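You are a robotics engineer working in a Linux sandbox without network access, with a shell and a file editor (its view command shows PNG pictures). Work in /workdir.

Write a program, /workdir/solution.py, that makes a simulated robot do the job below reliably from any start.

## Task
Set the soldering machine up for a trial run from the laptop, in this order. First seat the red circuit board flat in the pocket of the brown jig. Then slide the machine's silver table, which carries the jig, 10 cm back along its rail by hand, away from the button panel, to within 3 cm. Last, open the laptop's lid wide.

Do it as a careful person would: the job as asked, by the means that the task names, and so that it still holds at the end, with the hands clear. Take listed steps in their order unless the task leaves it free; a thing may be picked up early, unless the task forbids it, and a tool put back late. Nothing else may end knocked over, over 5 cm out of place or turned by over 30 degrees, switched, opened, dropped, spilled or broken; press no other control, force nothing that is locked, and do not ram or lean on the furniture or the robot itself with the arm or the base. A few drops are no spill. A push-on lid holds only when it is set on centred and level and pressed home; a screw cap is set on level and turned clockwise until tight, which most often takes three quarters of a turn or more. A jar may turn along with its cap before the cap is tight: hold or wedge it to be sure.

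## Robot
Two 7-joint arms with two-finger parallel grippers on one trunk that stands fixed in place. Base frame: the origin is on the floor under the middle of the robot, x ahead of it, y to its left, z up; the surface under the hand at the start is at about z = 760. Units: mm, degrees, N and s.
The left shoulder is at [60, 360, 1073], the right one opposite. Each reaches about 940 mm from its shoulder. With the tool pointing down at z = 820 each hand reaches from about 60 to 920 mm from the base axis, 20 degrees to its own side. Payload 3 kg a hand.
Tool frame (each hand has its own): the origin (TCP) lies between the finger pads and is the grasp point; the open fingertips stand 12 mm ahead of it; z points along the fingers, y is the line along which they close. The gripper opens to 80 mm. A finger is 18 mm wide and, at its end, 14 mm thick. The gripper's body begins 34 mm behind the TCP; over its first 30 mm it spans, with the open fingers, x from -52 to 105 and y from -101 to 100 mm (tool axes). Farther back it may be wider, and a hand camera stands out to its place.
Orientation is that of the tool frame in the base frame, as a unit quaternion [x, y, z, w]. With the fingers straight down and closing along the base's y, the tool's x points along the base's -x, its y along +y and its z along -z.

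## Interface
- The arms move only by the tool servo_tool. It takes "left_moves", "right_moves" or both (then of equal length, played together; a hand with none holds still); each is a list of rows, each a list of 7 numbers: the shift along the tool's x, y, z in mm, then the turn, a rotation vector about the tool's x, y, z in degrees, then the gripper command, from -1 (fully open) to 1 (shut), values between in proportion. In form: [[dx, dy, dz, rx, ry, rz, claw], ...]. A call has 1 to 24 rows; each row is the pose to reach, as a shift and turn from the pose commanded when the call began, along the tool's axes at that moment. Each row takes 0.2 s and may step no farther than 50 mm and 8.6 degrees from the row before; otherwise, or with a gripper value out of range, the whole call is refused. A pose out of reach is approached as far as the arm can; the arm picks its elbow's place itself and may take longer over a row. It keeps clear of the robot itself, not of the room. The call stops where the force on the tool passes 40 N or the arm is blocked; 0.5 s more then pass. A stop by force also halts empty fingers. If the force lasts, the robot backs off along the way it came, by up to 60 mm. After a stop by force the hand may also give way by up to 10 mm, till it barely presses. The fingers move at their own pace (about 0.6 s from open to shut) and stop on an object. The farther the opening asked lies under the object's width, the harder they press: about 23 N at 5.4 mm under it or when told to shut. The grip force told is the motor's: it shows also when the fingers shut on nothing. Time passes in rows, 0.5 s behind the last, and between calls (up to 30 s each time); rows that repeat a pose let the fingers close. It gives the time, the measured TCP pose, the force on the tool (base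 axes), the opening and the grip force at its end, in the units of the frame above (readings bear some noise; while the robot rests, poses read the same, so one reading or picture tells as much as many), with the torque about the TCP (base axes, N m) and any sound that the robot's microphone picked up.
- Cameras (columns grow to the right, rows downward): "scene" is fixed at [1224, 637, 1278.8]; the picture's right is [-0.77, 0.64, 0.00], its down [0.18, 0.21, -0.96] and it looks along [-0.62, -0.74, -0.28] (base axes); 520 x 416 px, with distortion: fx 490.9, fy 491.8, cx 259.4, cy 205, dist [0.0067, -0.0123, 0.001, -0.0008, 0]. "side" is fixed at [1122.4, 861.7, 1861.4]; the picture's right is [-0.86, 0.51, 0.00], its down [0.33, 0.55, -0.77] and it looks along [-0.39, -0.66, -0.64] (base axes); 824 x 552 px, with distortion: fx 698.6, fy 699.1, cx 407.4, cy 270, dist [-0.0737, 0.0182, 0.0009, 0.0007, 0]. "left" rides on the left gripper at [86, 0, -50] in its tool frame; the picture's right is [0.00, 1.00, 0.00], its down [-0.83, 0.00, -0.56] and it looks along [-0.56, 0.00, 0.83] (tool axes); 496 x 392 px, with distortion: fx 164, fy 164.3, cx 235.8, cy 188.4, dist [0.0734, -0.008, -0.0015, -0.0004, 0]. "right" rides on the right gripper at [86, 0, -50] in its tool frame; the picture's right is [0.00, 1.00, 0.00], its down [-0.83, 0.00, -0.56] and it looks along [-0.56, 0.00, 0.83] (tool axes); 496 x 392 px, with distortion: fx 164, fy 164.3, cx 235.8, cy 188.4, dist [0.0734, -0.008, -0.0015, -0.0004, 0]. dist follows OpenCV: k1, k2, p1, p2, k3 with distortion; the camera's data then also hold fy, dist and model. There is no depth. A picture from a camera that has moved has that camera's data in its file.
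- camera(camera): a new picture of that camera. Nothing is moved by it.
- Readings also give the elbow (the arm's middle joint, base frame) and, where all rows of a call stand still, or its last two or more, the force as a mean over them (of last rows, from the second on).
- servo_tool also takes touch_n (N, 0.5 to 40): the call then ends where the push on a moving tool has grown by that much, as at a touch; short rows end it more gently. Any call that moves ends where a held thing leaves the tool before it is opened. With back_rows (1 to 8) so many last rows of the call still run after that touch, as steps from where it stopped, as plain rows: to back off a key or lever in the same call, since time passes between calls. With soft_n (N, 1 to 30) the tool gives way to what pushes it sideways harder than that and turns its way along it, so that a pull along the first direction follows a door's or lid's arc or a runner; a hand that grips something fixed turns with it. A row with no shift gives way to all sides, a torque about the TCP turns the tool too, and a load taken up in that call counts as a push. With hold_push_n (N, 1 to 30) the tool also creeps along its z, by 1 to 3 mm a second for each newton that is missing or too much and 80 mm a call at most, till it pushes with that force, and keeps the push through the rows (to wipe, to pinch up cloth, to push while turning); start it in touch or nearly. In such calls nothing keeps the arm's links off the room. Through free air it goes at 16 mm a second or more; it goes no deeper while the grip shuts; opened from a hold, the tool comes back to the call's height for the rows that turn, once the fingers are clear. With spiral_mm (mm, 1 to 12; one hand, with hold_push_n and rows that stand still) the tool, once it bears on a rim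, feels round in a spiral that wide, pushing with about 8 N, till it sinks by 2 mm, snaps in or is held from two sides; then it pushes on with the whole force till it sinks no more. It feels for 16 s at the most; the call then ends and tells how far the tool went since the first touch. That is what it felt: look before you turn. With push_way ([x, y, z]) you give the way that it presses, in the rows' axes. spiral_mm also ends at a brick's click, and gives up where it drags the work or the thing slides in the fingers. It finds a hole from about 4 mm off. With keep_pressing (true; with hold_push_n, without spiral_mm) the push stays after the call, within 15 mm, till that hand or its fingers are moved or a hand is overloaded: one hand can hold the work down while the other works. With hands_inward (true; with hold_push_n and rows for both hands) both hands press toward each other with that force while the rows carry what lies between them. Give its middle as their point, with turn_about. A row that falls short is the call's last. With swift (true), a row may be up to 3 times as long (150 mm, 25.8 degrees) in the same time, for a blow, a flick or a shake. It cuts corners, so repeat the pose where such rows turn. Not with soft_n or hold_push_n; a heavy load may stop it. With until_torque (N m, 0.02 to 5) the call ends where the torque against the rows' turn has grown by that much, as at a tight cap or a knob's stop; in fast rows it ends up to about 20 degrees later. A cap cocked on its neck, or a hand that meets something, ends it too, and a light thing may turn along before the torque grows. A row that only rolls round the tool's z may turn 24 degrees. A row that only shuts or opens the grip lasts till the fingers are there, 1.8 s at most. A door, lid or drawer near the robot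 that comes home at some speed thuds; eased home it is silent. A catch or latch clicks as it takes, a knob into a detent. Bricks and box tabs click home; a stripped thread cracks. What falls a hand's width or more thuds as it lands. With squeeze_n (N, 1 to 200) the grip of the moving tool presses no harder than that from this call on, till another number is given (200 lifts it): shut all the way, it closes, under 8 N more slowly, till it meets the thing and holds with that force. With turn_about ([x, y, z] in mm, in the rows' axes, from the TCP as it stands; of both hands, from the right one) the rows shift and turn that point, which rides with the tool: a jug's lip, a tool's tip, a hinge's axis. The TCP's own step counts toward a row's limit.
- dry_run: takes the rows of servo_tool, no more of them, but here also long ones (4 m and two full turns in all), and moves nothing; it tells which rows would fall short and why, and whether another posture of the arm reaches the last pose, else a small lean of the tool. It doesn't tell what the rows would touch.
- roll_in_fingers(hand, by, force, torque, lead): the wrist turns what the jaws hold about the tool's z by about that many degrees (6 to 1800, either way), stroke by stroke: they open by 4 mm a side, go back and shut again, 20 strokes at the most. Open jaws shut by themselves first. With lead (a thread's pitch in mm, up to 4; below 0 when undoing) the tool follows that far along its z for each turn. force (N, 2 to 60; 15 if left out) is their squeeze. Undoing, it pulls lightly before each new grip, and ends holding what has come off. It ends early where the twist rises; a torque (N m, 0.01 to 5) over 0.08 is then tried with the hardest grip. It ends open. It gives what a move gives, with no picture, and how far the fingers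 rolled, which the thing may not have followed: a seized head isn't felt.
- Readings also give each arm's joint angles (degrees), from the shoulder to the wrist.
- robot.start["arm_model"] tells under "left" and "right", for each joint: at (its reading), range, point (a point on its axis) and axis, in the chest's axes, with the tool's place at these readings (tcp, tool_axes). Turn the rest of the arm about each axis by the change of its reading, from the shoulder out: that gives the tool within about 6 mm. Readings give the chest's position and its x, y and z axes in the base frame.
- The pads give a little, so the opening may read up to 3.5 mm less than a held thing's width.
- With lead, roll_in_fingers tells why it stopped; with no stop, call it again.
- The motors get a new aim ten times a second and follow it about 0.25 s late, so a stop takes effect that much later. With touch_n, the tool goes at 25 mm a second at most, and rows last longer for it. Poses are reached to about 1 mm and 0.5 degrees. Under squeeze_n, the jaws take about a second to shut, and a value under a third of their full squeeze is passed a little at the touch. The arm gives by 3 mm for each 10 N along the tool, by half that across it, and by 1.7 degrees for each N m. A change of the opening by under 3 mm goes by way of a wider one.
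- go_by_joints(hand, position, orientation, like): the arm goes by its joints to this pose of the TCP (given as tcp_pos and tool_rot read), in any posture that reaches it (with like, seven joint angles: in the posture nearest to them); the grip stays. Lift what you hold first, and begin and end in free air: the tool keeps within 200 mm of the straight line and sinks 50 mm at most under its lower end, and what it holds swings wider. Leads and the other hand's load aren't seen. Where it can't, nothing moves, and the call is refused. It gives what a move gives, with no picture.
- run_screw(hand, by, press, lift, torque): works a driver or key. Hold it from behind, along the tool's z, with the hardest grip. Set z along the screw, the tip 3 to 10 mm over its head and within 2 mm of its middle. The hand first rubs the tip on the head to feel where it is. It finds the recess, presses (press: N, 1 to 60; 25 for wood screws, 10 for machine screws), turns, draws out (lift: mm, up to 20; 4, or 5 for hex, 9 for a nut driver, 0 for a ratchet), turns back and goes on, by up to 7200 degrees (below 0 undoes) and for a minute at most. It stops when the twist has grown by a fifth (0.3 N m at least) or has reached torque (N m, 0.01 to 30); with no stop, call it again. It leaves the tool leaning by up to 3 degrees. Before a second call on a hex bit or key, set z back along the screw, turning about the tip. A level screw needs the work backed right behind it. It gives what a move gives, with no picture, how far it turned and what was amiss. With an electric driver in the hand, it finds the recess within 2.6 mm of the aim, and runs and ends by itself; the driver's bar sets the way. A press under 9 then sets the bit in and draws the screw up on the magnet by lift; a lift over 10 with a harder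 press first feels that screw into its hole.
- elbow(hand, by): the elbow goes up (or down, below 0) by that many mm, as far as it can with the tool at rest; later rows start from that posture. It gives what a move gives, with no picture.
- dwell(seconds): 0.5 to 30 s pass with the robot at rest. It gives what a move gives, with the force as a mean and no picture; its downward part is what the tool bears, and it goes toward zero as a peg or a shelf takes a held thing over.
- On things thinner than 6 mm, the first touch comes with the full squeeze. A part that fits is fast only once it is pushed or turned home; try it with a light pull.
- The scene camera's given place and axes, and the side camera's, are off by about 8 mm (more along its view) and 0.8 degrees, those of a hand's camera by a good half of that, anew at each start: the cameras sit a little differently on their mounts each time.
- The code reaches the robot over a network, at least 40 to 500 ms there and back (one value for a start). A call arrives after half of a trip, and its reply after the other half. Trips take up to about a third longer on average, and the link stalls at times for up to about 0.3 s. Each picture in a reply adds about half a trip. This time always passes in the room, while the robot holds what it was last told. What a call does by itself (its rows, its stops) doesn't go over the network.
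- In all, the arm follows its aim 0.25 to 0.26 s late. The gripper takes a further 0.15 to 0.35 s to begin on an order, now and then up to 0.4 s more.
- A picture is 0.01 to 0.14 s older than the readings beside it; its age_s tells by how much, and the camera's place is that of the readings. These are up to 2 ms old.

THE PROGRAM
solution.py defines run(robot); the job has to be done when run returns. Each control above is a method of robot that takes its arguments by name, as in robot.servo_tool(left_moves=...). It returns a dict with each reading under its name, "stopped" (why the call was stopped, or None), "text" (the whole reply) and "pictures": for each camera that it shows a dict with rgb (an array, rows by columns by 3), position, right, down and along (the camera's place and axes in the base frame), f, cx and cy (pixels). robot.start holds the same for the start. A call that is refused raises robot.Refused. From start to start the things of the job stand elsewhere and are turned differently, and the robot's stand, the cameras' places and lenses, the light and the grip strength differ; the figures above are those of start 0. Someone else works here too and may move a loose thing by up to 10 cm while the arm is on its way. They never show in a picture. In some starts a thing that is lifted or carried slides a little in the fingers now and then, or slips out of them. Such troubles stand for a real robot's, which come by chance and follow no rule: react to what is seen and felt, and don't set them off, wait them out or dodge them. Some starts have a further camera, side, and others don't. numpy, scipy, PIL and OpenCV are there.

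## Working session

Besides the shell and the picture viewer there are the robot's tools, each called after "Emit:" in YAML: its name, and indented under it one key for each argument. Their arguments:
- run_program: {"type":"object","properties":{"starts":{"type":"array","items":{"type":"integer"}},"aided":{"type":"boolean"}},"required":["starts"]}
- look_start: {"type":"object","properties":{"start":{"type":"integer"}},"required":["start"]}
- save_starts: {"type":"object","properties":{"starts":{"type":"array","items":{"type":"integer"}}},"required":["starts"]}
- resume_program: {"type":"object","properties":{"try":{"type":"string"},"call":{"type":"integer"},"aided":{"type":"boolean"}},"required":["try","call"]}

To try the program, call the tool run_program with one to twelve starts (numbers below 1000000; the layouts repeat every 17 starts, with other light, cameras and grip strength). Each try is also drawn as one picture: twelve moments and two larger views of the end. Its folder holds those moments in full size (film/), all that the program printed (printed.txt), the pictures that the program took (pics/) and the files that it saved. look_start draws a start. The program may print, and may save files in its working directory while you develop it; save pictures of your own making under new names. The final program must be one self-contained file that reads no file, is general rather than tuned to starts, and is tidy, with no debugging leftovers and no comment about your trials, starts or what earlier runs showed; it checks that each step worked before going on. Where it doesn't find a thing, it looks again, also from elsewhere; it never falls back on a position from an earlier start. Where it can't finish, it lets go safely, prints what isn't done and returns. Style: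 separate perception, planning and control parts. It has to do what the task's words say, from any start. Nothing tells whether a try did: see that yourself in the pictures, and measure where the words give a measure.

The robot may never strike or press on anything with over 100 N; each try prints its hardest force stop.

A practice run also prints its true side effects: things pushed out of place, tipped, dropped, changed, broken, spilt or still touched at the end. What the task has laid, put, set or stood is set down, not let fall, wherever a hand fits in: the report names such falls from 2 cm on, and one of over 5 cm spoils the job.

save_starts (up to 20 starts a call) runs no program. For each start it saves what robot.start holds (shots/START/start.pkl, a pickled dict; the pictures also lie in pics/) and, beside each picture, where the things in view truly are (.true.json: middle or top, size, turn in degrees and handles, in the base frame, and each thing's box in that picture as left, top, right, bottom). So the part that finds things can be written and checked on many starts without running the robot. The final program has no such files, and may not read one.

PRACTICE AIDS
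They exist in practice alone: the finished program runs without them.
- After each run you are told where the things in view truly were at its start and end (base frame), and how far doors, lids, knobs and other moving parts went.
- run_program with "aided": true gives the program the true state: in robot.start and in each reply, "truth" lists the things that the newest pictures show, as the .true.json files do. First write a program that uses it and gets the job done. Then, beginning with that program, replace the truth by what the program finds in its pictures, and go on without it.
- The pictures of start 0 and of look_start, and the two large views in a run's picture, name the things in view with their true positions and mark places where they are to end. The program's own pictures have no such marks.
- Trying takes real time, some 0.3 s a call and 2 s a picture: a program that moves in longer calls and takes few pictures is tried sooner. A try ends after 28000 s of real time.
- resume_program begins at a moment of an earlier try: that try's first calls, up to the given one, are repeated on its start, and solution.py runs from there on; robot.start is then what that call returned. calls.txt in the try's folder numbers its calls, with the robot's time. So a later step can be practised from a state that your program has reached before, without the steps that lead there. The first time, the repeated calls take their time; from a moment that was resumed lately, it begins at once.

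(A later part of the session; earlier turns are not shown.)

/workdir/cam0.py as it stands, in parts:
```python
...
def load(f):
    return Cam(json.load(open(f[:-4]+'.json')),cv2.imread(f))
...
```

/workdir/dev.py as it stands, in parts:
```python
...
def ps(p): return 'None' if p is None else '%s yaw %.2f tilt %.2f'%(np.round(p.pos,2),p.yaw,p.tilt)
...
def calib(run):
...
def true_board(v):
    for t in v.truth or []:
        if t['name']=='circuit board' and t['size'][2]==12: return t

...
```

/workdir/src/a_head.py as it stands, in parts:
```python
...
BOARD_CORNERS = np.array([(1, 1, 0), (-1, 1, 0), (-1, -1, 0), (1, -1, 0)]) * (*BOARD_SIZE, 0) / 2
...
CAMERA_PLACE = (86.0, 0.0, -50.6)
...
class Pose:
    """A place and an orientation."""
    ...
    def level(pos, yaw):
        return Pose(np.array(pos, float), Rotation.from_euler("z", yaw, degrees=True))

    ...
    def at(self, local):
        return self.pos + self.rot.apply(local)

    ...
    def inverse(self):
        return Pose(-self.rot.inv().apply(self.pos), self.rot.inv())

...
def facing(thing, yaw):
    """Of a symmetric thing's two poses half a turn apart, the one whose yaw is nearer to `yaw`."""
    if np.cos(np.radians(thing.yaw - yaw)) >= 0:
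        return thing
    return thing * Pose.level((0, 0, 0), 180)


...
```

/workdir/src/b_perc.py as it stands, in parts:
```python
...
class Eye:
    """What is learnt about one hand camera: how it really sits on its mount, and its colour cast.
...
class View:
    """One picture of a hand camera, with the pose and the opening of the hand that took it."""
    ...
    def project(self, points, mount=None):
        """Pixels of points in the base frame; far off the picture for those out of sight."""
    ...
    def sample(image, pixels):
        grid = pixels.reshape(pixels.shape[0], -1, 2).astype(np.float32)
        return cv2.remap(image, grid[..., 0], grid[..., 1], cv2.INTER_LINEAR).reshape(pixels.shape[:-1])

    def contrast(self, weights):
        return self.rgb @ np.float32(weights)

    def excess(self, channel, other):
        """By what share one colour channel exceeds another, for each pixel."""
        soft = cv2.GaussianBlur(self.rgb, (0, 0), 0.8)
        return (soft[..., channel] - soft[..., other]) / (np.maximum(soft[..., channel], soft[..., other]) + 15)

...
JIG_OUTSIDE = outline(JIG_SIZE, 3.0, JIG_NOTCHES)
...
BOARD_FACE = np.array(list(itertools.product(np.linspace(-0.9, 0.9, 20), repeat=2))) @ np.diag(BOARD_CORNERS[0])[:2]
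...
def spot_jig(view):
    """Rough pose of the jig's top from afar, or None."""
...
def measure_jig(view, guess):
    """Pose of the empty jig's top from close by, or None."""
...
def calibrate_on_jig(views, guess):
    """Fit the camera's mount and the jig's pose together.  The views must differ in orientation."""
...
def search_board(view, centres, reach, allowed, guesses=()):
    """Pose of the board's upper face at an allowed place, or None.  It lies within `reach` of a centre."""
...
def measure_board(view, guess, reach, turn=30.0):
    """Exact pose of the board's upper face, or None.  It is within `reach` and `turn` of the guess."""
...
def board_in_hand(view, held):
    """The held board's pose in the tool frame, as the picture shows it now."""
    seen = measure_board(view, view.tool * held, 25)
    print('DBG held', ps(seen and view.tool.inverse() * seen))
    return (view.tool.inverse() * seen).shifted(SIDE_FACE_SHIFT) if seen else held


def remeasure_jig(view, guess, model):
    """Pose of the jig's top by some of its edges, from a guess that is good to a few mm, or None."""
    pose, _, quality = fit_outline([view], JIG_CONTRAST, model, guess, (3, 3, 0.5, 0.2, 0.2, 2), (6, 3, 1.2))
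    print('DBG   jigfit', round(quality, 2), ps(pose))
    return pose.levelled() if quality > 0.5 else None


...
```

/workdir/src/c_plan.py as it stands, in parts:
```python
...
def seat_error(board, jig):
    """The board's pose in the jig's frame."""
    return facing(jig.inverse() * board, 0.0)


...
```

View /workdir/v/a.png

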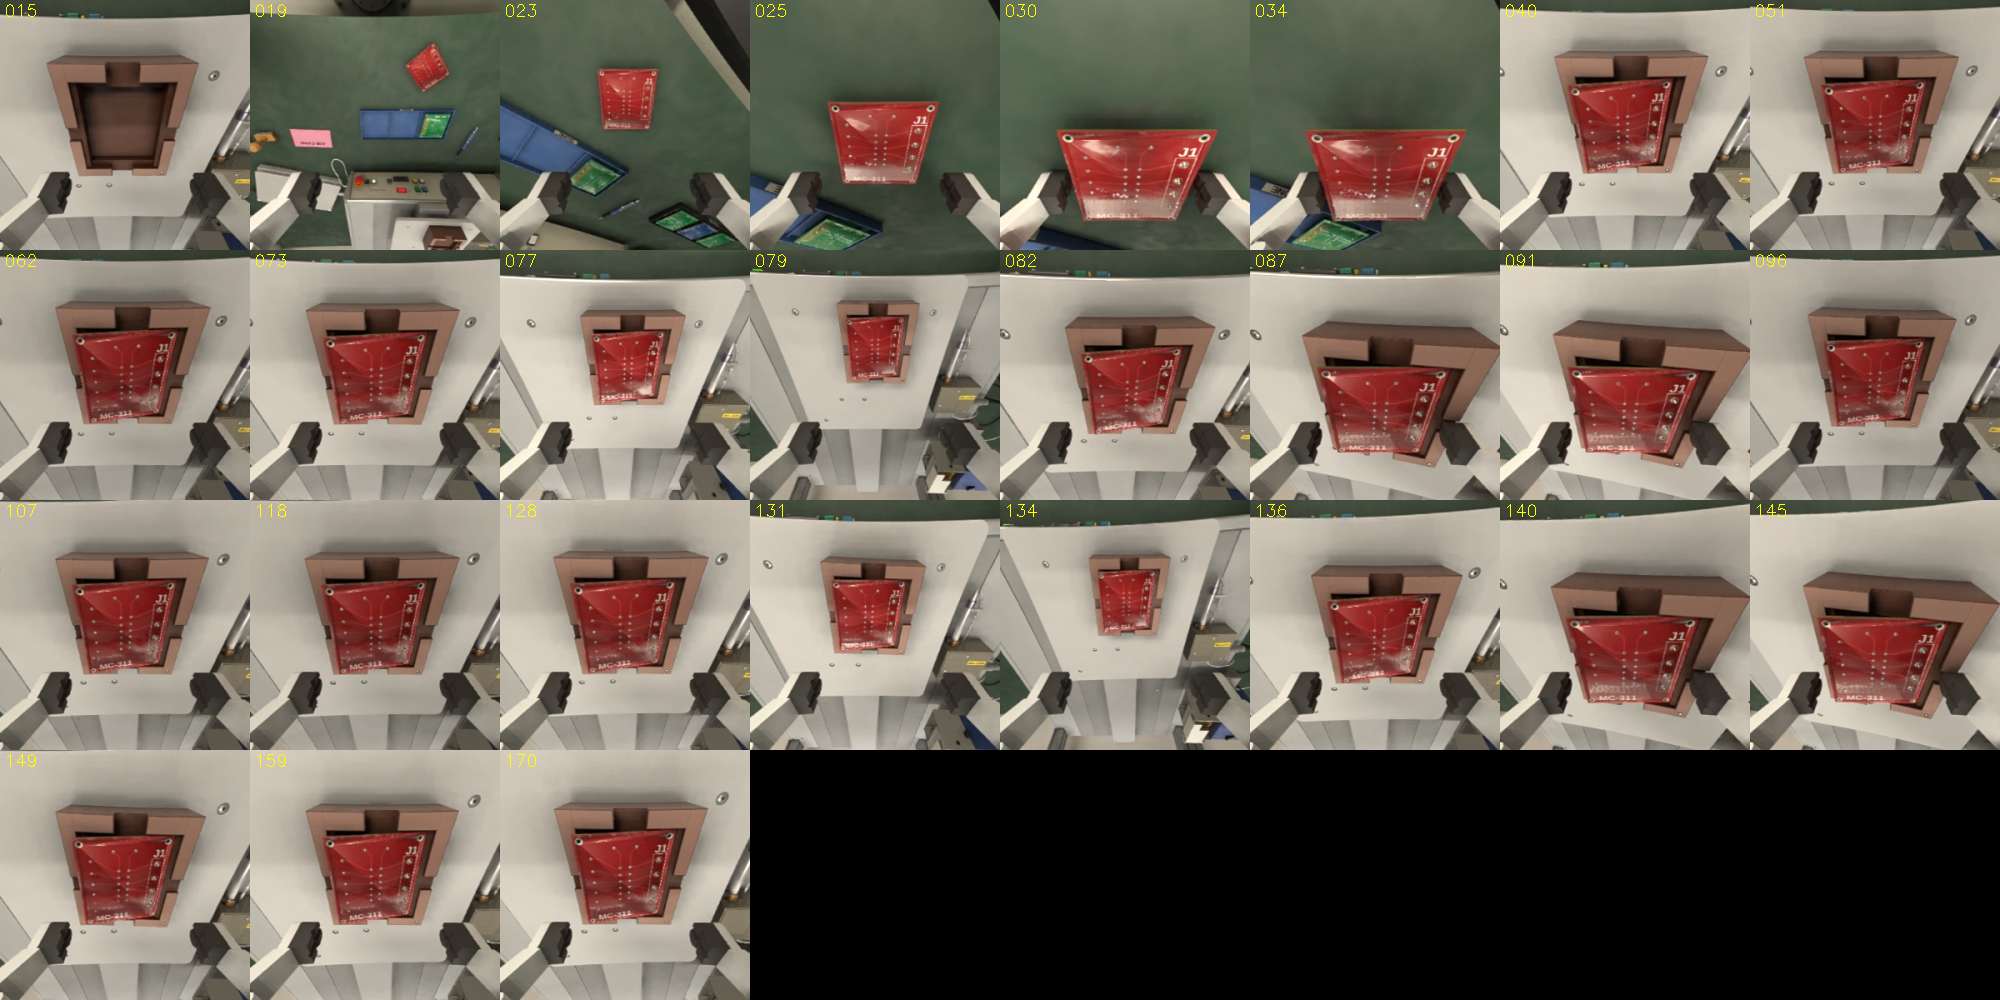

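```bash
cd /workdir && cat >> dev.py <<'EOF'

def pic_views(run,gap=80):
    """Views from the saved pictures of a try without log.pkl; calibrated on the jig."""
    import json
    out={}; eye=None
    for f in sorted(glob.glob(f'runs/{run}/pics/*left.png')):
        d=json.load(open(f[:-3]+'json')); d['rgb']=cv2.imread(f)[...,::-1]; d['position']=np.array(d['position'])
        cam=np.array([d['right'],d['down'],d['along']]).T; loc=np.array([[0,1,0],[-.829,0,-.559],[-.559,0,.829]]).T
        rot=Rotation.from_matrix(cam@loc.T); tool=Pose(d['position']-rot.apply(CAMERA_PLACE),rot)
        eye=eye or Eye(d,tool); out[int(f.split('/')[-1][:3])]=(d,eye,tool,gap)
    V=[View(*a) for a in list(out.values())[1:7]]
    j=measure_jig(V[1],facing(spot_jig(V[0]),0)); j=calibrate_on_jig(V[1:6],j)
    return {k:View(*a) for k,a in out.items()},j
EOF
cat > d15.py <<'EOF'
from dev import *
V,j=pic_views('022_start215'); print(ps(j))
for k in (40,51,62,73,96,107,118,128,149,159,170):
    v=V[k]; j=remeasure_jig(v,j,JIG_OUTSIDE) or j; b=measure_board(v,j,16); e=seat_error(b,j)
    print(k,ps(j),'|',ps(e),e.at(BOARD_CORNERS)[:,2].round(1))
V,j=pic_views('022_start212'); print(ps(j))
def share(view,board):
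    pixels = view.project(board.at(BOARD_FACE))
    red, redness, clear = (view.sample(image, pixels) for image in (view.contrast((1, 0, 0)), view.excess(0, 1), view.clear))
    return ((red < 0.75 * np.median(red)) & (redness < 0.2) & (clear > 0.99)).mean()
b=search_board(V[47],[np.array([*V[47].tool.pos[:2],772])],440,lambda p:True); print(ps(b))
for k in (51,53,59):
    s=measure_board(V[k],b,145,180); print(k,ps(s)); b=s or b; print(share(V[k],b))
held=V[59].tool.inverse()*b; print(ps(held)); print(share(V[63],V[63].tool*held),ps(board_in_hand(V[63],held)),share(V[63],V[63].tool*board_in_hand(V[63],held)))
EOF
python d15.py
```

```text
[780.72 220.52 971.27] yaw -0.36 tilt 0.00
40 [780.83 220.85 971.2 ] yaw -0.23 tilt 0.00 | [ 0.48 -4.61  4.05] yaw 0.61 tilt 10.18 [-2.2 -2.4 10.3 10.5]
51 [781.37 220.64 971.11] yaw -0.34 tilt 0.00 | [ 0.11 -2.6   3.53] yaw -0.08 tilt 9.86 [-2.4 -2.9  9.4 10. ]
62 [781.54 221.98 971.15] yaw -0.36 tilt 0.00 | [-0.31 -2.66  3.55] yaw 0.00 tilt 9.67 [-2.2 -2.8  9.3  9.9]
73 [781.92 222.66 971.31] yaw -0.28 tilt 0.00 | [ 0.21 -2.59  3.69] yaw -0.08 tilt 10.04 [-2.2 -2.9  9.6 10.3]
96 [787.73 221.31 971.22] yaw -2.14 tilt 0.00 | [ 0.27 -2.67  3.49] yaw -0.08 tilt 9.88 [-2.4 -3.   9.4 10. ]
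107 [788.17 222.26 971.27] yaw -2.16 tilt 0.00 | [-0.15 -2.52  3.64] yaw -0.07 tilt 10.20 [-2.5 -3.   9.7 10.3]
118 [788.35 222.48 971.31] yaw -2.19 tilt 0.00 | [-0.13 -2.57  3.58] yaw 0.01 tilt 10.03 [-2.4 -3.   9.6 10.1]
128 [788.2  223.13 971.23] yaw -2.22 tilt 0.00 | [-0.39 -2.67  3.39] yaw 0.00 tilt 9.50 [-2.2 -2.9  9.   9.6]
149 [791.76 220.94 971.18] yaw -4.24 tilt 0.00 | [-0.42 -2.59  3.5 ] yaw -0.00 tilt 9.90 [-2.4 -3.   9.4 10. ]
159 [793.09 222.31 971.33] yaw -4.21 tilt 0.00 | [-0.1  -2.58  3.55] yaw -0.11 tilt 10.00 [-2.4 -3.   9.5 10.1]
170 [793.8  223.45 971.27] yaw -4.28 tilt 0.00 | [-0.4  -2.62  3.54] yaw -0.08 tilt 9.99 [-2.4 -3.   9.5 10.1]
[780.83 220.39 971.29] yaw -0.17 tilt 0.00
[612.09 307.21 771.49] yaw -35.35 tilt 3.25
51 [611.47 307.84 770.75] yaw -34.56 tilt 9.42
0.1875
53 [609.66 307.96 773.01] yaw -34.60 tilt 10.57
0.2575
59 [611.58 308.72 769.82] yaw -34.19 tilt 8.99
0.155
[-32.06   1.57  14.14] yaw 179.36 tilt 9.12
0.1725 [-32.06   1.57  14.14] yaw 179.36 tilt 9.12 0.1725
```

```bash
cd /workdir && cat > d16.py <<'EOF'
from dev import *
import os
def feats(view,board):
    pixels = view.project(board.at(BOARD_FACE))
    red, redness, clear = (view.sample(image, pixels) for image in (view.contrast((1, 0, 0)), view.excess(0, 1), view.clear))
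    c=clear>0.99
    return [((red < 0.75 * np.median(red)) & (redness < 0.2) & c).mean(), ((redness<0.12)&(red<np.median(red))&c).mean(), ((redness<-0.15)&c).mean(), c.mean()]
R=[]
for run in sorted(glob.glob('runs/0*_start*')):
    if run<'runs/010' or not os.path.exists(run+'/log.pkl') or 'runs/018' in run: continue
    try: V,j=calib(run)
    except Exception as e: print(run,e); continue
    for v in V:
        t=true_board(v)
        if v.side!='left' or not t or v.args[3]<78: continue
        c=np.array(t['centre']); h=v.tool.pos[2]-12-c[2]-6
        if not(8<h<60) or np.linalg.norm(v.tool.pos[:2]-c[:2])>70: continue
        fl=t['tilt']>90
        b=measure_board(v,Pose.level(c+(0,0,0 if fl else 6),t['yaw']+90),20)
        if b: R.append((run[5:],v.k,fl,c[2]>900,*feats(v,b)))
pickle.dump(R,open('cache/flip.pkl','wb'))
for fl in (False,True):
    A=np.array([r[4:] for r in R if r[2]==fl]); print(fl,len(A),'min',A.min(0).round(3),'p5',np.percentile(A,5,0).round(3),'p95',np.percentile(A,95,0).round(3),'max',A.max(0).round(3))
EOF
timeout 570 python d16.py
```

```text
runs/011_start101 'NoneType' object has no attribute 'pos'
False 347 min [0.   0.   0.   0.69] p5 [0.002 0.002 0.    0.998] p95 [0.017 0.01  0.    1.   ] max [0.228 0.152 0.002 1.   ]
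True 128 min [0.212 0.22  0.    0.738] p5 [0.231 0.262 0.108 1.   ] p95 [0.352 0.312 0.182 1.   ] max [0.36 0.32 0.19 1.  ]
```

```bash
cd /workdir && ls && wc -l src/*.py && cat final.sh mk.sh && cat src/a_head.py src/b_perc.py
```

```text
cache
calls.py
cam0.py
crop.py
d1.py
d10.py
d11.py
d12.py
d13.py
d14.py
d15.py
d16.py
d2.py
d3.py
d4.py
d5.py
d6.py
d7.py
d8.py
d9.py
dev.py
e1.py
e2.py
e3.py
e4.py
e5.py
e6.py
ed.py
final.sh
final_v1.py
final_v2.py
lib0.py
mk.sh
mont.py
pics
runs
sheet.py
shots
solution.py
spy.py
src
src_v1
src_v2
start0
stress.py
stress2.py
stress3.py
stress4.py
stress5.py
summ.py
t1.py
t2.py
tab.py
v
  107 src/a_head.py
  364 src/b_perc.py
  225 src/c_plan.py
   89 src/d_ctrl.py
  401 src/e_job.py
 1186 total
cat src/[a-e]_*.py | grep -v "print('DBG" > solution.py
cat src/[a-e]_*.py spy.py $@ > solution.py
"""Set the soldering machine up: seat the red board, slide the table back, open the laptop.

The left hand does the board and the table, the right hand the laptop.  Everything is found with
the hand cameras and by touch.  Units are mm, degrees and N, in the robot's base frame.
"""
import itertools
from dataclasses import dataclass

import cv2
import numpy as np
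from scipy.optimize import least_squares
from scipy.spatial.transform import Rotation

UP = np.array([0.0, 0.0, 1.0])
BENCH_Z = 760.0

# Shapes of the things.  A size is (along the thing's x, along its y).
BOARD_SIZE = (88.0, 72.0)
BOARD_HEIGHT = 12.0
BOARD_THICKNESS = 2.8
BOARD_CORNERS = np.array([(1, 1, 0), (-1, 1, 0), (-1, -1, 0), (1, -1, 0)]) * (*BOARD_SIZE, 0) / 2
JIG_SIZE = (114.0, 95.0)
POCKET_SIZE = (91.3, 75.4)
JIG_NOTCHES = (15.0, 23.0)
JIG_HEIGHT = 32.0
TABLE_HEIGHT = 180.0
LID_SIZE = (212.0, 318.0)
LID_THICKNESS = 8.0
LAPTOP_HEIGHT = 35.0
HINGE_RADIUS = 203.5
HINGE_DEPTH = 5.0
SCREEN_SIZE = (171.0, 298.0)
SCREEN_RADIUS = 108.5

# The gripper, in its tool frame.
FINGERTIP = 12.0
FINGER_WIDTH = 18.0
FINGER_THICKNESS = 14.0
FULL_GAP = 80.0
CAMERA_PLACE = (86.0, 0.0, -50.6)
BODY_CORNERS = np.array(list(itertools.product((-52.0, 105.0), (-101.0, 101.0), (-34.0, -64.0))))


class Failure(Exception):
    """A step could not be done."""


@dataclass(frozen=True)
class Pose:
    """A place and an orientation."""
    pos: np.ndarray
    rot: Rotation

    @staticmethod
    def level(pos, yaw):
        return Pose(np.array(pos, float), Rotation.from_euler("z", yaw, degrees=True))

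    @property
    def yaw(self):
        x = self.axis(0)
        return float(np.degrees(np.arctan2(x[1], x[0])))

    @property
    def tilt(self):
        return float(np.degrees(np.arccos(min(1.0, abs(self.axis(2)[2])))))

    def axis(self, index):
        return self.rot.as_matrix()[:, index]

    def at(self, local):
        return self.pos + self.rot.apply(local)

    def levelled(self):
        return Pose.level(self.pos, self.yaw)

    def shifted(self, shift):
        return Pose(self.pos + shift, self.rot)

    def at_height(self, height):
        return Pose(np.array([*self.pos[:2], height]), self.rot)

    def backed(self, distance):
        return self.shifted(-distance * self.axis(2))

    def inverse(self):
        return Pose(-self.rot.inv().apply(self.pos), self.rot.inv())

    def __mul__(self, other):
        return Pose(self.at(other.pos), self.rot * other.rot)

    def distance(self, other):
        return float(np.linalg.norm(self.pos - other.pos))

    def angle(self, other):
        return float(np.degrees((self.rot.inv() * other.rot).magnitude()))


def facing(thing, yaw):
    """Of a symmetric thing's two poses half a turn apart, the one whose yaw is nearer to `yaw`."""
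    if np.cos(np.radians(thing.yaw - yaw)) >= 0:
        return thing
    return thing * Pose.level((0, 0, 0), 180)


def lid_pose(hinge, angle):
    """The lid's frame at an opening angle: the hinge's frame, turned about its y."""
    return hinge * Pose(np.zeros(3), Rotation.from_euler("y", angle, degrees=True))


# ======================================================================================
# Perception
# ======================================================================================

MOUNT_SIGMA = np.array([0.5, 0.5, 0.5, 4.0, 4.0, 7.0])
JIG_CONTRAST = (2.5, -1.0, -1.0)
BOARD_CONTRAST = (1.0, -1.0, 0.0)
LID_CONTRAST = (0.5, 0.0, 0.5)
# A held board shows its red side face to the camera, and so seems to lie a little nearer to it.
SIDE_FACE_SHIFT = np.array([-0.9, 0.0, 0.0])


class Eye:
    """What is learnt about one hand camera: how it really sits on its mount, and its colour cast.

    The bias is the level shift between the places told of the camera and of the hand.  The cast is
    read off the gripper's grey housing, which fills the bottom of each picture.
    """

    def __init__(self, picture, tool):
        offset, along = picture["position"] - tool.at(CAMERA_PLACE), np.array(picture["along"])
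        self.bias = offset - along * offset[2] / along[2]
        self.mount = np.zeros(6)
        housing = picture["rgb"][-len(picture["rgb"]) // 14:].reshape(-1, 3) + 1.0
        self.gains = 1 / np.median(housing / housing.mean(1, keepdims=True), 0)


class View:
    """One picture of a hand camera, with the pose and the opening of the hand that took it."""

    def __init__(self, picture, eye, tool, gap):
        self.eye, self.tool = eye, tool
        self.rgb = (picture["rgb"] * eye.gains).astype(np.float32)
        axes = np.array([picture["right"], picture["down"], picture["along"]], float).T
        self.camera = Pose(picture["position"] - eye.bias, Rotation.from_matrix(axes))
        self.focal = np.array([picture["f"], picture.get("fy", picture["f"])])
        self.centre = np.array([picture["cx"], picture["cy"]])
        self.distortion = np.array(picture.get("dist", np.zeros(5)), float)
        self.clear = np.zeros(self.rgb.shape[:2], np.float32)
        self.clear[2:int(0.9 * len(self.clear)), 2:-2] = 1
        for side in (-1, 1):
            tip = [(x, side * (gap / 2 + y), z) for x in (-10, 10) for y in (-1, 15) for z in (-8, 13)]
            root = [(x, side * (gap / 2 + y), -30) for x in (-12, 12) for y in (3, 28)]
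            self.hide(tool.at(tip + root))

    def project(self, points, mount=None):
        """Pixels of points in the base frame; far off the picture for those out of sight."""
        mount = self.eye.mount if mount is None else mount
        camera = self.camera * Pose(mount[3:], Rotation.from_rotvec(mount[:3], degrees=True))
        local = (np.asarray(points) - camera.pos) @ camera.rot.as_matrix()
        depth = np.maximum(local[..., 2], 1e-3)
        x, y = local[..., 0] / depth, local[..., 1] / depth
        hidden = x * x + y * y > 4.5
        x, y = np.where(hidden, 0.0, x), np.where(hidden, 0.0, y)
        k1, k2, p1, p2, k3 = self.distortion
        r2 = x * x + y * y
        radial = 1 + r2 * (k1 + r2 * (k2 + r2 * k3))
        bent = np.stack([x * radial + 2 * p1 * x * y + p2 * (r2 + 2 * x * x),
                         y * radial + 2 * p2 * x * y + p1 * (r2 + 2 * y * y)], -1)
        return np.where(hidden[..., None], -1000.0, bent * self.focal + self.centre)

    @staticmethod
    def sample(image, pixels):
        grid = pixels.reshape(pixels.shape[0], -1, 2).astype(np.float32)
        return cv2.remap(image, grid[..., 0], grid[..., 1], cv2.INTER_LINEAR).reshape(pixels.shape[:-1])

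    def contrast(self, weights):
        return self.rgb @ np.float32(weights)

    def excess(self, channel, other):
        """By what share one colour channel exceeds another, for each pixel."""
        soft = cv2.GaussianBlur(self.rgb, (0, 0), 0.8)
        return (soft[..., channel] - soft[..., other]) / (np.maximum(soft[..., channel], soft[..., other]) + 15)

    def hide(self, corners):
        """Leave out of all later measurements what lies behind a solid with these corners."""
        hull = cv2.convexHull(np.int32(self.project(corners)))
        cv2.fillConvexPoly(self.clear, hull, 0)
        cv2.polylines(self.clear, [hull], True, 0, 4 if self.eye.mount.any() else 12)


def ramp(values, no, yes):
    """Evidence from -1 (at `no`) to 1 (at `yes`)."""
    return np.clip(2 * (values - no) / (yes - no) - 1, -1, 1).astype(np.float32)


def search_level(view, evidence, centre, reach, step, yaws, size, hole=None):
    """Best level placement of a rectangle (a frame, with `hole`) near `centre` and at its height.

    The evidence should be 1 on the shape and -1 around it.  Gives the pose and a score up to 1.
    """
    margin = 0.15 * min(size)
    radius = int(np.hypot(*size) / 2 / step + margin / step) + 1
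    span = np.arange(-int(reach / step) - radius, int(reach / step) + radius + 1) * step
    grid = np.stack([*np.meshgrid(span, span, indexing="ij"), np.zeros((len(span),) * 2)], -1) + centre
    plan = view.sample(evidence * view.clear, view.project(grid))
    gx, gy = np.meshgrid(*[np.arange(-radius, radius + 1) * step] * 2, indexing="ij")
    best = (None, -1.0)
    for yaw in yaws:
        c, s = np.cos(np.radians(yaw)), np.sin(np.radians(yaw))
        x, y = np.abs(c * gx + s * gy), np.abs(c * gy - s * gx)
        shape = (x < size[0] / 2) & (y < size[1] / 2)
        if hole:
            shape &= (x > hole[0] / 2) | (y > hole[1] / 2)
        around = (x < size[0] / 2 + margin) & (y < size[1] / 2 + margin) & ~shape
        stencil = np.float32(shape / shape.sum() - around / around.sum()) / 2
        scores = cv2.matchTemplate(plan, stencil, cv2.TM_CCORR)
        i, j = np.unravel_index(scores.argmax(), scores.shape)
        if scores[i, j] > best[1]:
            best = (Pose.level(grid[i + radius, j + radius], yaw), float(scores[i, j]))
    return best


def outline(size, spacing, notches=(0.0, 0.0), outward=1):
    """Points on a rectangle's sides, rows of: place, direction along the side, direction off the face."""
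    rows = []
    for axis, sign in itertools.product((0, 1), (-1, 1)):
        along, across = np.eye(3)[axis], sign * np.eye(3)[1 - axis]
        half = size[axis] / 2 - spacing
        for t in np.linspace(-half, half, int(2 * half / spacing) + 1):
            if not notches[axis] or abs(t) > notches[axis] / 2 + spacing:
                rows.append([t * along + size[1 - axis] / 2 * across, along, outward * across])
    return np.array(rows)


JIG_OUTSIDE = outline(JIG_SIZE, 3.0, JIG_NOTCHES)
JIG_OUTLINE = np.concatenate([JIG_OUTSIDE, outline(POCKET_SIZE, 3.0, JIG_NOTCHES, -1)])
BOARD_OUTLINE = outline(BOARD_SIZE, 2.5)
BOARD_FACE = np.array(list(itertools.product(np.linspace(-0.9, 0.9, 20), repeat=2))) @ np.diag(BOARD_CORNERS[0])[:2]
LID_OUTLINE = outline(LID_SIZE, 10.0)


def find_edges(view, image, pose, model, reach, mount):
    """Where the picture falls off most steeply across each model edge, within `reach` mm.

    Gives the model points that were seen, their edge pixels and normals, and how many were in sight.
    """
    points = pose.at(model[:, 0])
    pixels = view.project(points, mount)
    along = view.project(points + pose.rot.apply(model[:, 1]), mount) - pixels
    off = view.project(points + pose.rot.apply(model[:, 2]), mount) - pixels
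    along /= np.linalg.norm(along, axis=1, keepdims=True) + 1e-9
    normal = np.stack([-along[:, 1], along[:, 0]], 1)
    scale = (normal * off).sum(1)
    normal *= np.sign(scale)[:, None]
    limit = np.clip(reach * np.abs(scale), 2.0, 25.0)[:, None]
    steps = np.arange(-np.ceil(limit.max()) - 2, np.ceil(limit.max()) + 2.1, 0.5)
    line = pixels[:, None] + steps[None, :, None] * normal[:, None]
    profile = np.mean([view.sample(image, line + t * along[:, None]) for t in (-2, -1, 0, 1, 2)], 0)
    fall = -np.gradient(cv2.GaussianBlur(profile, (9, 1), 1.5), axis=1)
    window = np.abs(steps) <= limit
    peak = np.where(window, fall * (1 - 0.4 * (steps / limit) ** 2), -np.inf).argmax(1)
    rows = np.arange(len(peak))
    before, top, after = (fall[rows, peak + k] for k in (-1, 0, 1))
    offset = steps[peak] + 0.25 * np.clip((after - before) / np.maximum(2 * top - before - after, 1e-6), -2, 2)
    found = pixels + offset[:, None] * normal
    in_sight = np.minimum(view.sample(view.clear, pixels), view.sample(view.clear, found)) > 0.99
    seen = in_sight & (top > 1.2) & (top >= before) & (top >= after)
    return model[seen, 0], found[seen], normal[seen], int(in_sight.sum())


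def fit_outline(views, contrast, model, guess, sigma, reaches, calibrate=False):
    """Refine a pose until the model's edges lie on those of the pictures.

    `sigma` tells how far the guess may be off: shifts, then turns, along the thing's own axes.
    With `calibrate` the camera's mount is fitted too.  Gives the pose, the mount, and the share of
    the outline in sight that lies on an edge.
    """
    images = [view.contrast(contrast) for view in views]
    known_mount = views[0].eye.mount
    sigma = np.concatenate([sigma, MOUNT_SIGMA]) if calibrate else np.array(sigma, float)
    state = np.concatenate([np.zeros(6), known_mount]) if calibrate else np.zeros(6)

    def unpack(values):
        moved = guess * Pose(values[:3], Rotation.from_rotvec(values[3:6], degrees=True))
        return moved, values[6:] if calibrate else known_mount

    def misses(values, edges):
        pose, mount = unpack(values)
        return np.concatenate([((view.project(pose.at(points), mount) - found) * normal).sum(1)
                               for view, (points, found, normal, _) in zip(views, edges) if len(points)])

    def cost(values, edges, slack):
        miss = misses(values, edges)
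        robust = np.sign(miss) * slack * np.sqrt(np.log1p((miss / slack) ** 2))
        return np.concatenate([robust, values / sigma])

    for reach in reaches:
        pose, mount = unpack(state)
        edges = [find_edges(view, image, pose, model, reach, mount) for view, image in zip(views, images)]
        if sum(len(found[0]) for found in edges) < 20:
            return guess, known_mount, 0.0
        slack = max(0.4, reach / 4)
        state = least_squares(cost, state, args=(edges, slack), x_scale=sigma, method="lm", xtol=1e-4).x
    in_sight = max(sum(found[3] for found in edges), len(views) * len(model) / 2)
    return (*unpack(state), float((np.abs(misses(state, edges)) < 1.0).sum() / in_sight))


def brown_evidence(view):
    warm = view.excess(0, 1)
    return np.minimum(np.minimum(ramp(warm, 0.04, 0.12), ramp(warm, 0.5, 0.4)),
                      np.minimum(ramp(view.excess(1, 2), -0.1, -0.03), ramp(view.excess(1, 2), 0.35, 0.25)))


def spot_jig(view):
    """Rough pose of the jig's top from afar, or None."""
    middle = BENCH_Z + TABLE_HEIGHT + 0.7 * JIG_HEIGHT
    centre = np.array([*(view.tool.pos[:2] + (150, 0)), middle])
    pose, score = search_level(view, brown_evidence(view), centre, 330, 4.0, range(-90, 90, 6),
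                               (JIG_SIZE[0] + 12, JIG_SIZE[1] + 4))
    return facing(pose, 0.0).shifted(0.3 * JIG_HEIGHT * UP) if score > 0.6 else None


def measure_jig(view, guess):
    """Pose of the empty jig's top from close by, or None."""
    yaws = guess.yaw + np.arange(-44, 45, 2)
    found, _ = search_level(view, brown_evidence(view), guess.pos, 120, 2.0, yaws, JIG_SIZE)
    fits = [fit_outline([view], JIG_CONTRAST, JIG_OUTLINE, found * Pose.level((x, y, 0), 0),
                        (5, 5, 6, 0.4, 0.4, 3), (5, 3, 1.5)) for x in (-7, 0, 7, 14) for y in (-5, 0, 5)]
    pose, _, quality = max(fits, key=lambda fit: fit[2])
    print('DBG   mjig', round(quality, 2))
    return pose.levelled() if quality > 0.65 else None


def calibrate_on_jig(views, guess):
    """Fit the camera's mount and the jig's pose together.  The views must differ in orientation."""
    eye, points = views[0].eye, JIG_OUTSIDE[::10, 0]
    sightings = [(view, measure_jig(view, guess)) for view in views]
    sightings = [(view, view.project(seen.at(points))) for view, seen in sightings if seen]
    if len(sightings) < 3:
        return None

    def misses(values):
        placed = (guess * Pose.level(values[:3], values[3])).at(points)
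        return np.concatenate([(view.project(placed, values[4:]) - pixels).ravel() for view, pixels in sightings]
                              + [values[4:] / MOUNT_SIGMA])

    rough = least_squares(misses, np.zeros(10), loss="soft_l1").x
    eye.mount = rough[4:]
    pose, eye.mount, quality = fit_outline(views, JIG_CONTRAST, JIG_OUTLINE, guess * Pose.level(rough[:3], rough[3]),
                                           (10, 10, 10, 0.02, 0.02, 3), (3, 2, 1.2, 1.2), calibrate=True)
    print('DBG   calib', round(quality, 2))
    return pose.levelled() if quality > 0.6 else None


def red_evidence(view):
    """Red by its hue, and by its strength as well: shaded brown has nearly the hue of glossy red."""
    hue = np.minimum(ramp(view.excess(0, 1), 0.15, 0.4), ramp(view.excess(2, 1), 0.45, 0.3))
    strength = cv2.GaussianBlur(view.contrast(BOARD_CONTRAST), (0, 0), 0.8)
    vivid = strength[(view.excess(0, 1) > 0.5) & (view.clear > 0)]
    full = np.percentile(vivid, 70) if len(vivid) > 100 else 100.0
    return np.minimum(hue, ramp(strength, 0.15 * full, 0.65 * full))


def patch_poses(view, evidence):
    """The poses, however tilted, at which the board would cover one of the patches of evidence."""
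    patches = cv2.morphologyEx(np.uint8(evidence * view.clear > 0), cv2.MORPH_CLOSE, np.ones((3, 3), np.uint8))
    lens = np.array([[view.focal[0], 0, view.centre[0]], [0, view.focal[1], view.centre[1]], [0, 0, 1]])
    for contour in cv2.findContours(patches, cv2.RETR_EXTERNAL, cv2.CHAIN_APPROX_SIMPLE)[0]:
        corners = cv2.convexHull(contour, clockwise=True)[:, 0]
        if len(corners) < 4 or cv2.contourArea(corners) < 200:
            continue
        while len(corners) > 4:
            corners = max((np.delete(corners, k, 0) for k in range(len(corners))), key=cv2.contourArea)
        for first in (0, 1):
            _, turns, places, _ = cv2.solvePnPGeneric(BOARD_CORNERS, np.roll(corners, first, 0).astype(float), lens,
                                                      view.distortion, flags=cv2.SOLVEPNP_IPPE)
            for turn, place in zip(turns, places):
                if np.isfinite(turn).all() and np.isfinite(place).all():
                    yield view.camera * Pose(place.ravel(), Rotation.from_rotvec(turn.ravel()))


def fit_board(view, start):
    """The board's pose near a starting pose, and how well it explains the picture, up to 1."""
    pose, _, quality = fit_outline([view], BOARD_CONTRAST, BOARD_OUTLINE, start, (8, 8, 8, 5, 5, 5), (9, 5, 2.5, 1.2))
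    redness = np.percentile(view.sample(view.excess(0, 1), view.project(pose.at(BOARD_FACE))), 75)
    return pose, quality if redness > 0.33 else 0.0


def shows_parts(view, board):
    """Whether the board is the wrong way up: its dark and green parts then cover much of its face."""
    pixels = view.project(board.at(BOARD_FACE))
    red, redness, clear = (view.sample(image, pixels)
                           for image in (view.contrast((1, 0, 0)), view.excess(0, 1), view.clear))
    return ((red < 0.75 * np.median(red)) & (redness < 0.2) & (clear > 0.99)).mean() > 0.16


def search_board(view, centres, reach, allowed, guesses=()):
    """Pose of the board's upper face at an allowed place, or None.  It lies within `reach` of a centre."""
    red = red_evidence(view)
    starts = [search_level(view, red, centre, reach, 2.0 if reach < 150 else 4.0, range(first, first + 90, 6),
                           BOARD_SIZE)[0] for centre in centres for first in (-45, 45)]
    fits = [fit_board(view, start) for start in (*guesses, *starts, *patch_poses(view, red))]
    fits = [(pose, quality - pose.tilt / 400) for pose, quality in fits
            if allowed(pose) and (quality > 0.7 or quality > 0.55 and shows_parts(view, pose))]
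    print('DBG   search', [(ps(p), round(q, 2)) for p, q in sorted(fits, key=lambda fit: -fit[1])[:1]])
    return max(fits, key=lambda fit: fit[1])[0] if fits else None


def measure_board(view, guess, reach, turn=30.0):
    """Exact pose of the board's upper face, or None.  It is within `reach` and `turn` of the guess."""
    def near(found):
        return found.distance(guess) < reach and facing(found, guess.yaw).angle(guess) < turn

    pose, quality = fit_board(view, guess)
    print('DBG   fit', round(quality, 2))
    if quality < 0.82 or not near(pose):
        pose = search_board(view, [guess.pos], reach, near, [guess])
    return pose and facing(pose, guess.yaw)


def board_between_fingers(view, expected):
    """The board's pose just before the grip, or None.  If it is the wrong way up, its parts may hide its edges."""
    return measure_board(view, expected, 12) or (expected if shows_parts(view, expected) else None)


def board_in_hand(view, held):
    """The held board's pose in the tool frame, as the picture shows it now."""
    seen = measure_board(view, view.tool * held, 25)
    print('DBG held', ps(seen and view.tool.inverse() * seen))
    return (view.tool.inverse() * seen).shifted(SIDE_FACE_SHIFT) if seen else held


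def remeasure_jig(view, guess, model):
    """Pose of the jig's top by some of its edges, from a guess that is good to a few mm, or None."""
    pose, _, quality = fit_outline([view], JIG_CONTRAST, model, guess, (3, 3, 0.5, 0.2, 0.2, 2), (6, 3, 1.2))
    print('DBG   jigfit', round(quality, 2), ps(pose))
    return pose.levelled() if quality > 0.5 else None


def measure_laptop(view):
    """Pose of the shut lid's top, x pointing away from the robot to the hinge, or None."""
    green, brightness = view.excess(1, 0), view.rgb.mean(2)
    bench = np.median(brightness[green > 0.08]) if (green > 0.08).any() else 60.0
    silver = np.minimum(ramp(np.abs(green), 0.13, 0.05), ramp(brightness, 1.1 * bench, 1.6 * bench))
    centre = np.array([*(view.tool.pos[:2] + (130, 0)), BENCH_Z + LAPTOP_HEIGHT])
    pose, score = search_level(view, silver, centre, 300, 5.0, range(-60, 61, 3), (LID_SIZE[0] + 15, LID_SIZE[1]))
    if score < 0.65:
        return None
    pose, _, quality = fit_outline([view], LID_CONTRAST, LID_OUTLINE, pose.shifted(8 * pose.axis(0)),
                                   (10, 10, 4, 0.3, 0.3, 3), (14, 8, 4))
    return pose.levelled() if quality > 0.5 else None


def measure_lid_angle(view, hinge):
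    """How far the lid stands open, or None: its lit screen is bright or blue, unlike what is around it."""
    blue = np.minimum(ramp(view.excess(2, 0), 0.07, 0.17), ramp(view.excess(1, 0), 0.05, 0.15))
    blue = np.minimum(blue, ramp(view.rgb[..., 2], 70, 110))
    brightest = np.percentile(view.rgb[..., 2], 99)
    lit = np.maximum(blue, ramp(view.rgb[..., 2], 0.8 * brightest, 0.97 * brightest))
    x, y = np.meshgrid(*[np.linspace(-0.62, 0.62, 50)] * 2)
    inside = np.maximum(np.abs(x), np.abs(y)) < 0.5
    points = np.stack([x * SCREEN_SIZE[0] - SCREEN_RADIUS, y * SCREEN_SIZE[1], 0 * x + HINGE_DEPTH - LID_THICKNESS], -1)
    best = (None, 0.35)
    for angle in range(40, 141):
        pixels = view.project(lid_pose(hinge, angle).at(points.reshape(-1, 3))).reshape(*x.shape, 2)
        light = view.sample(lit * view.clear, pixels)
        score = (light[inside].mean() - light[~inside].mean()) / 2
        if score > best[1] and (view.sample(blue, pixels)[inside] > 0).mean() > 0.08:
            best = (angle, score)
    print('DBG   lid', best)
    return best[0]
```

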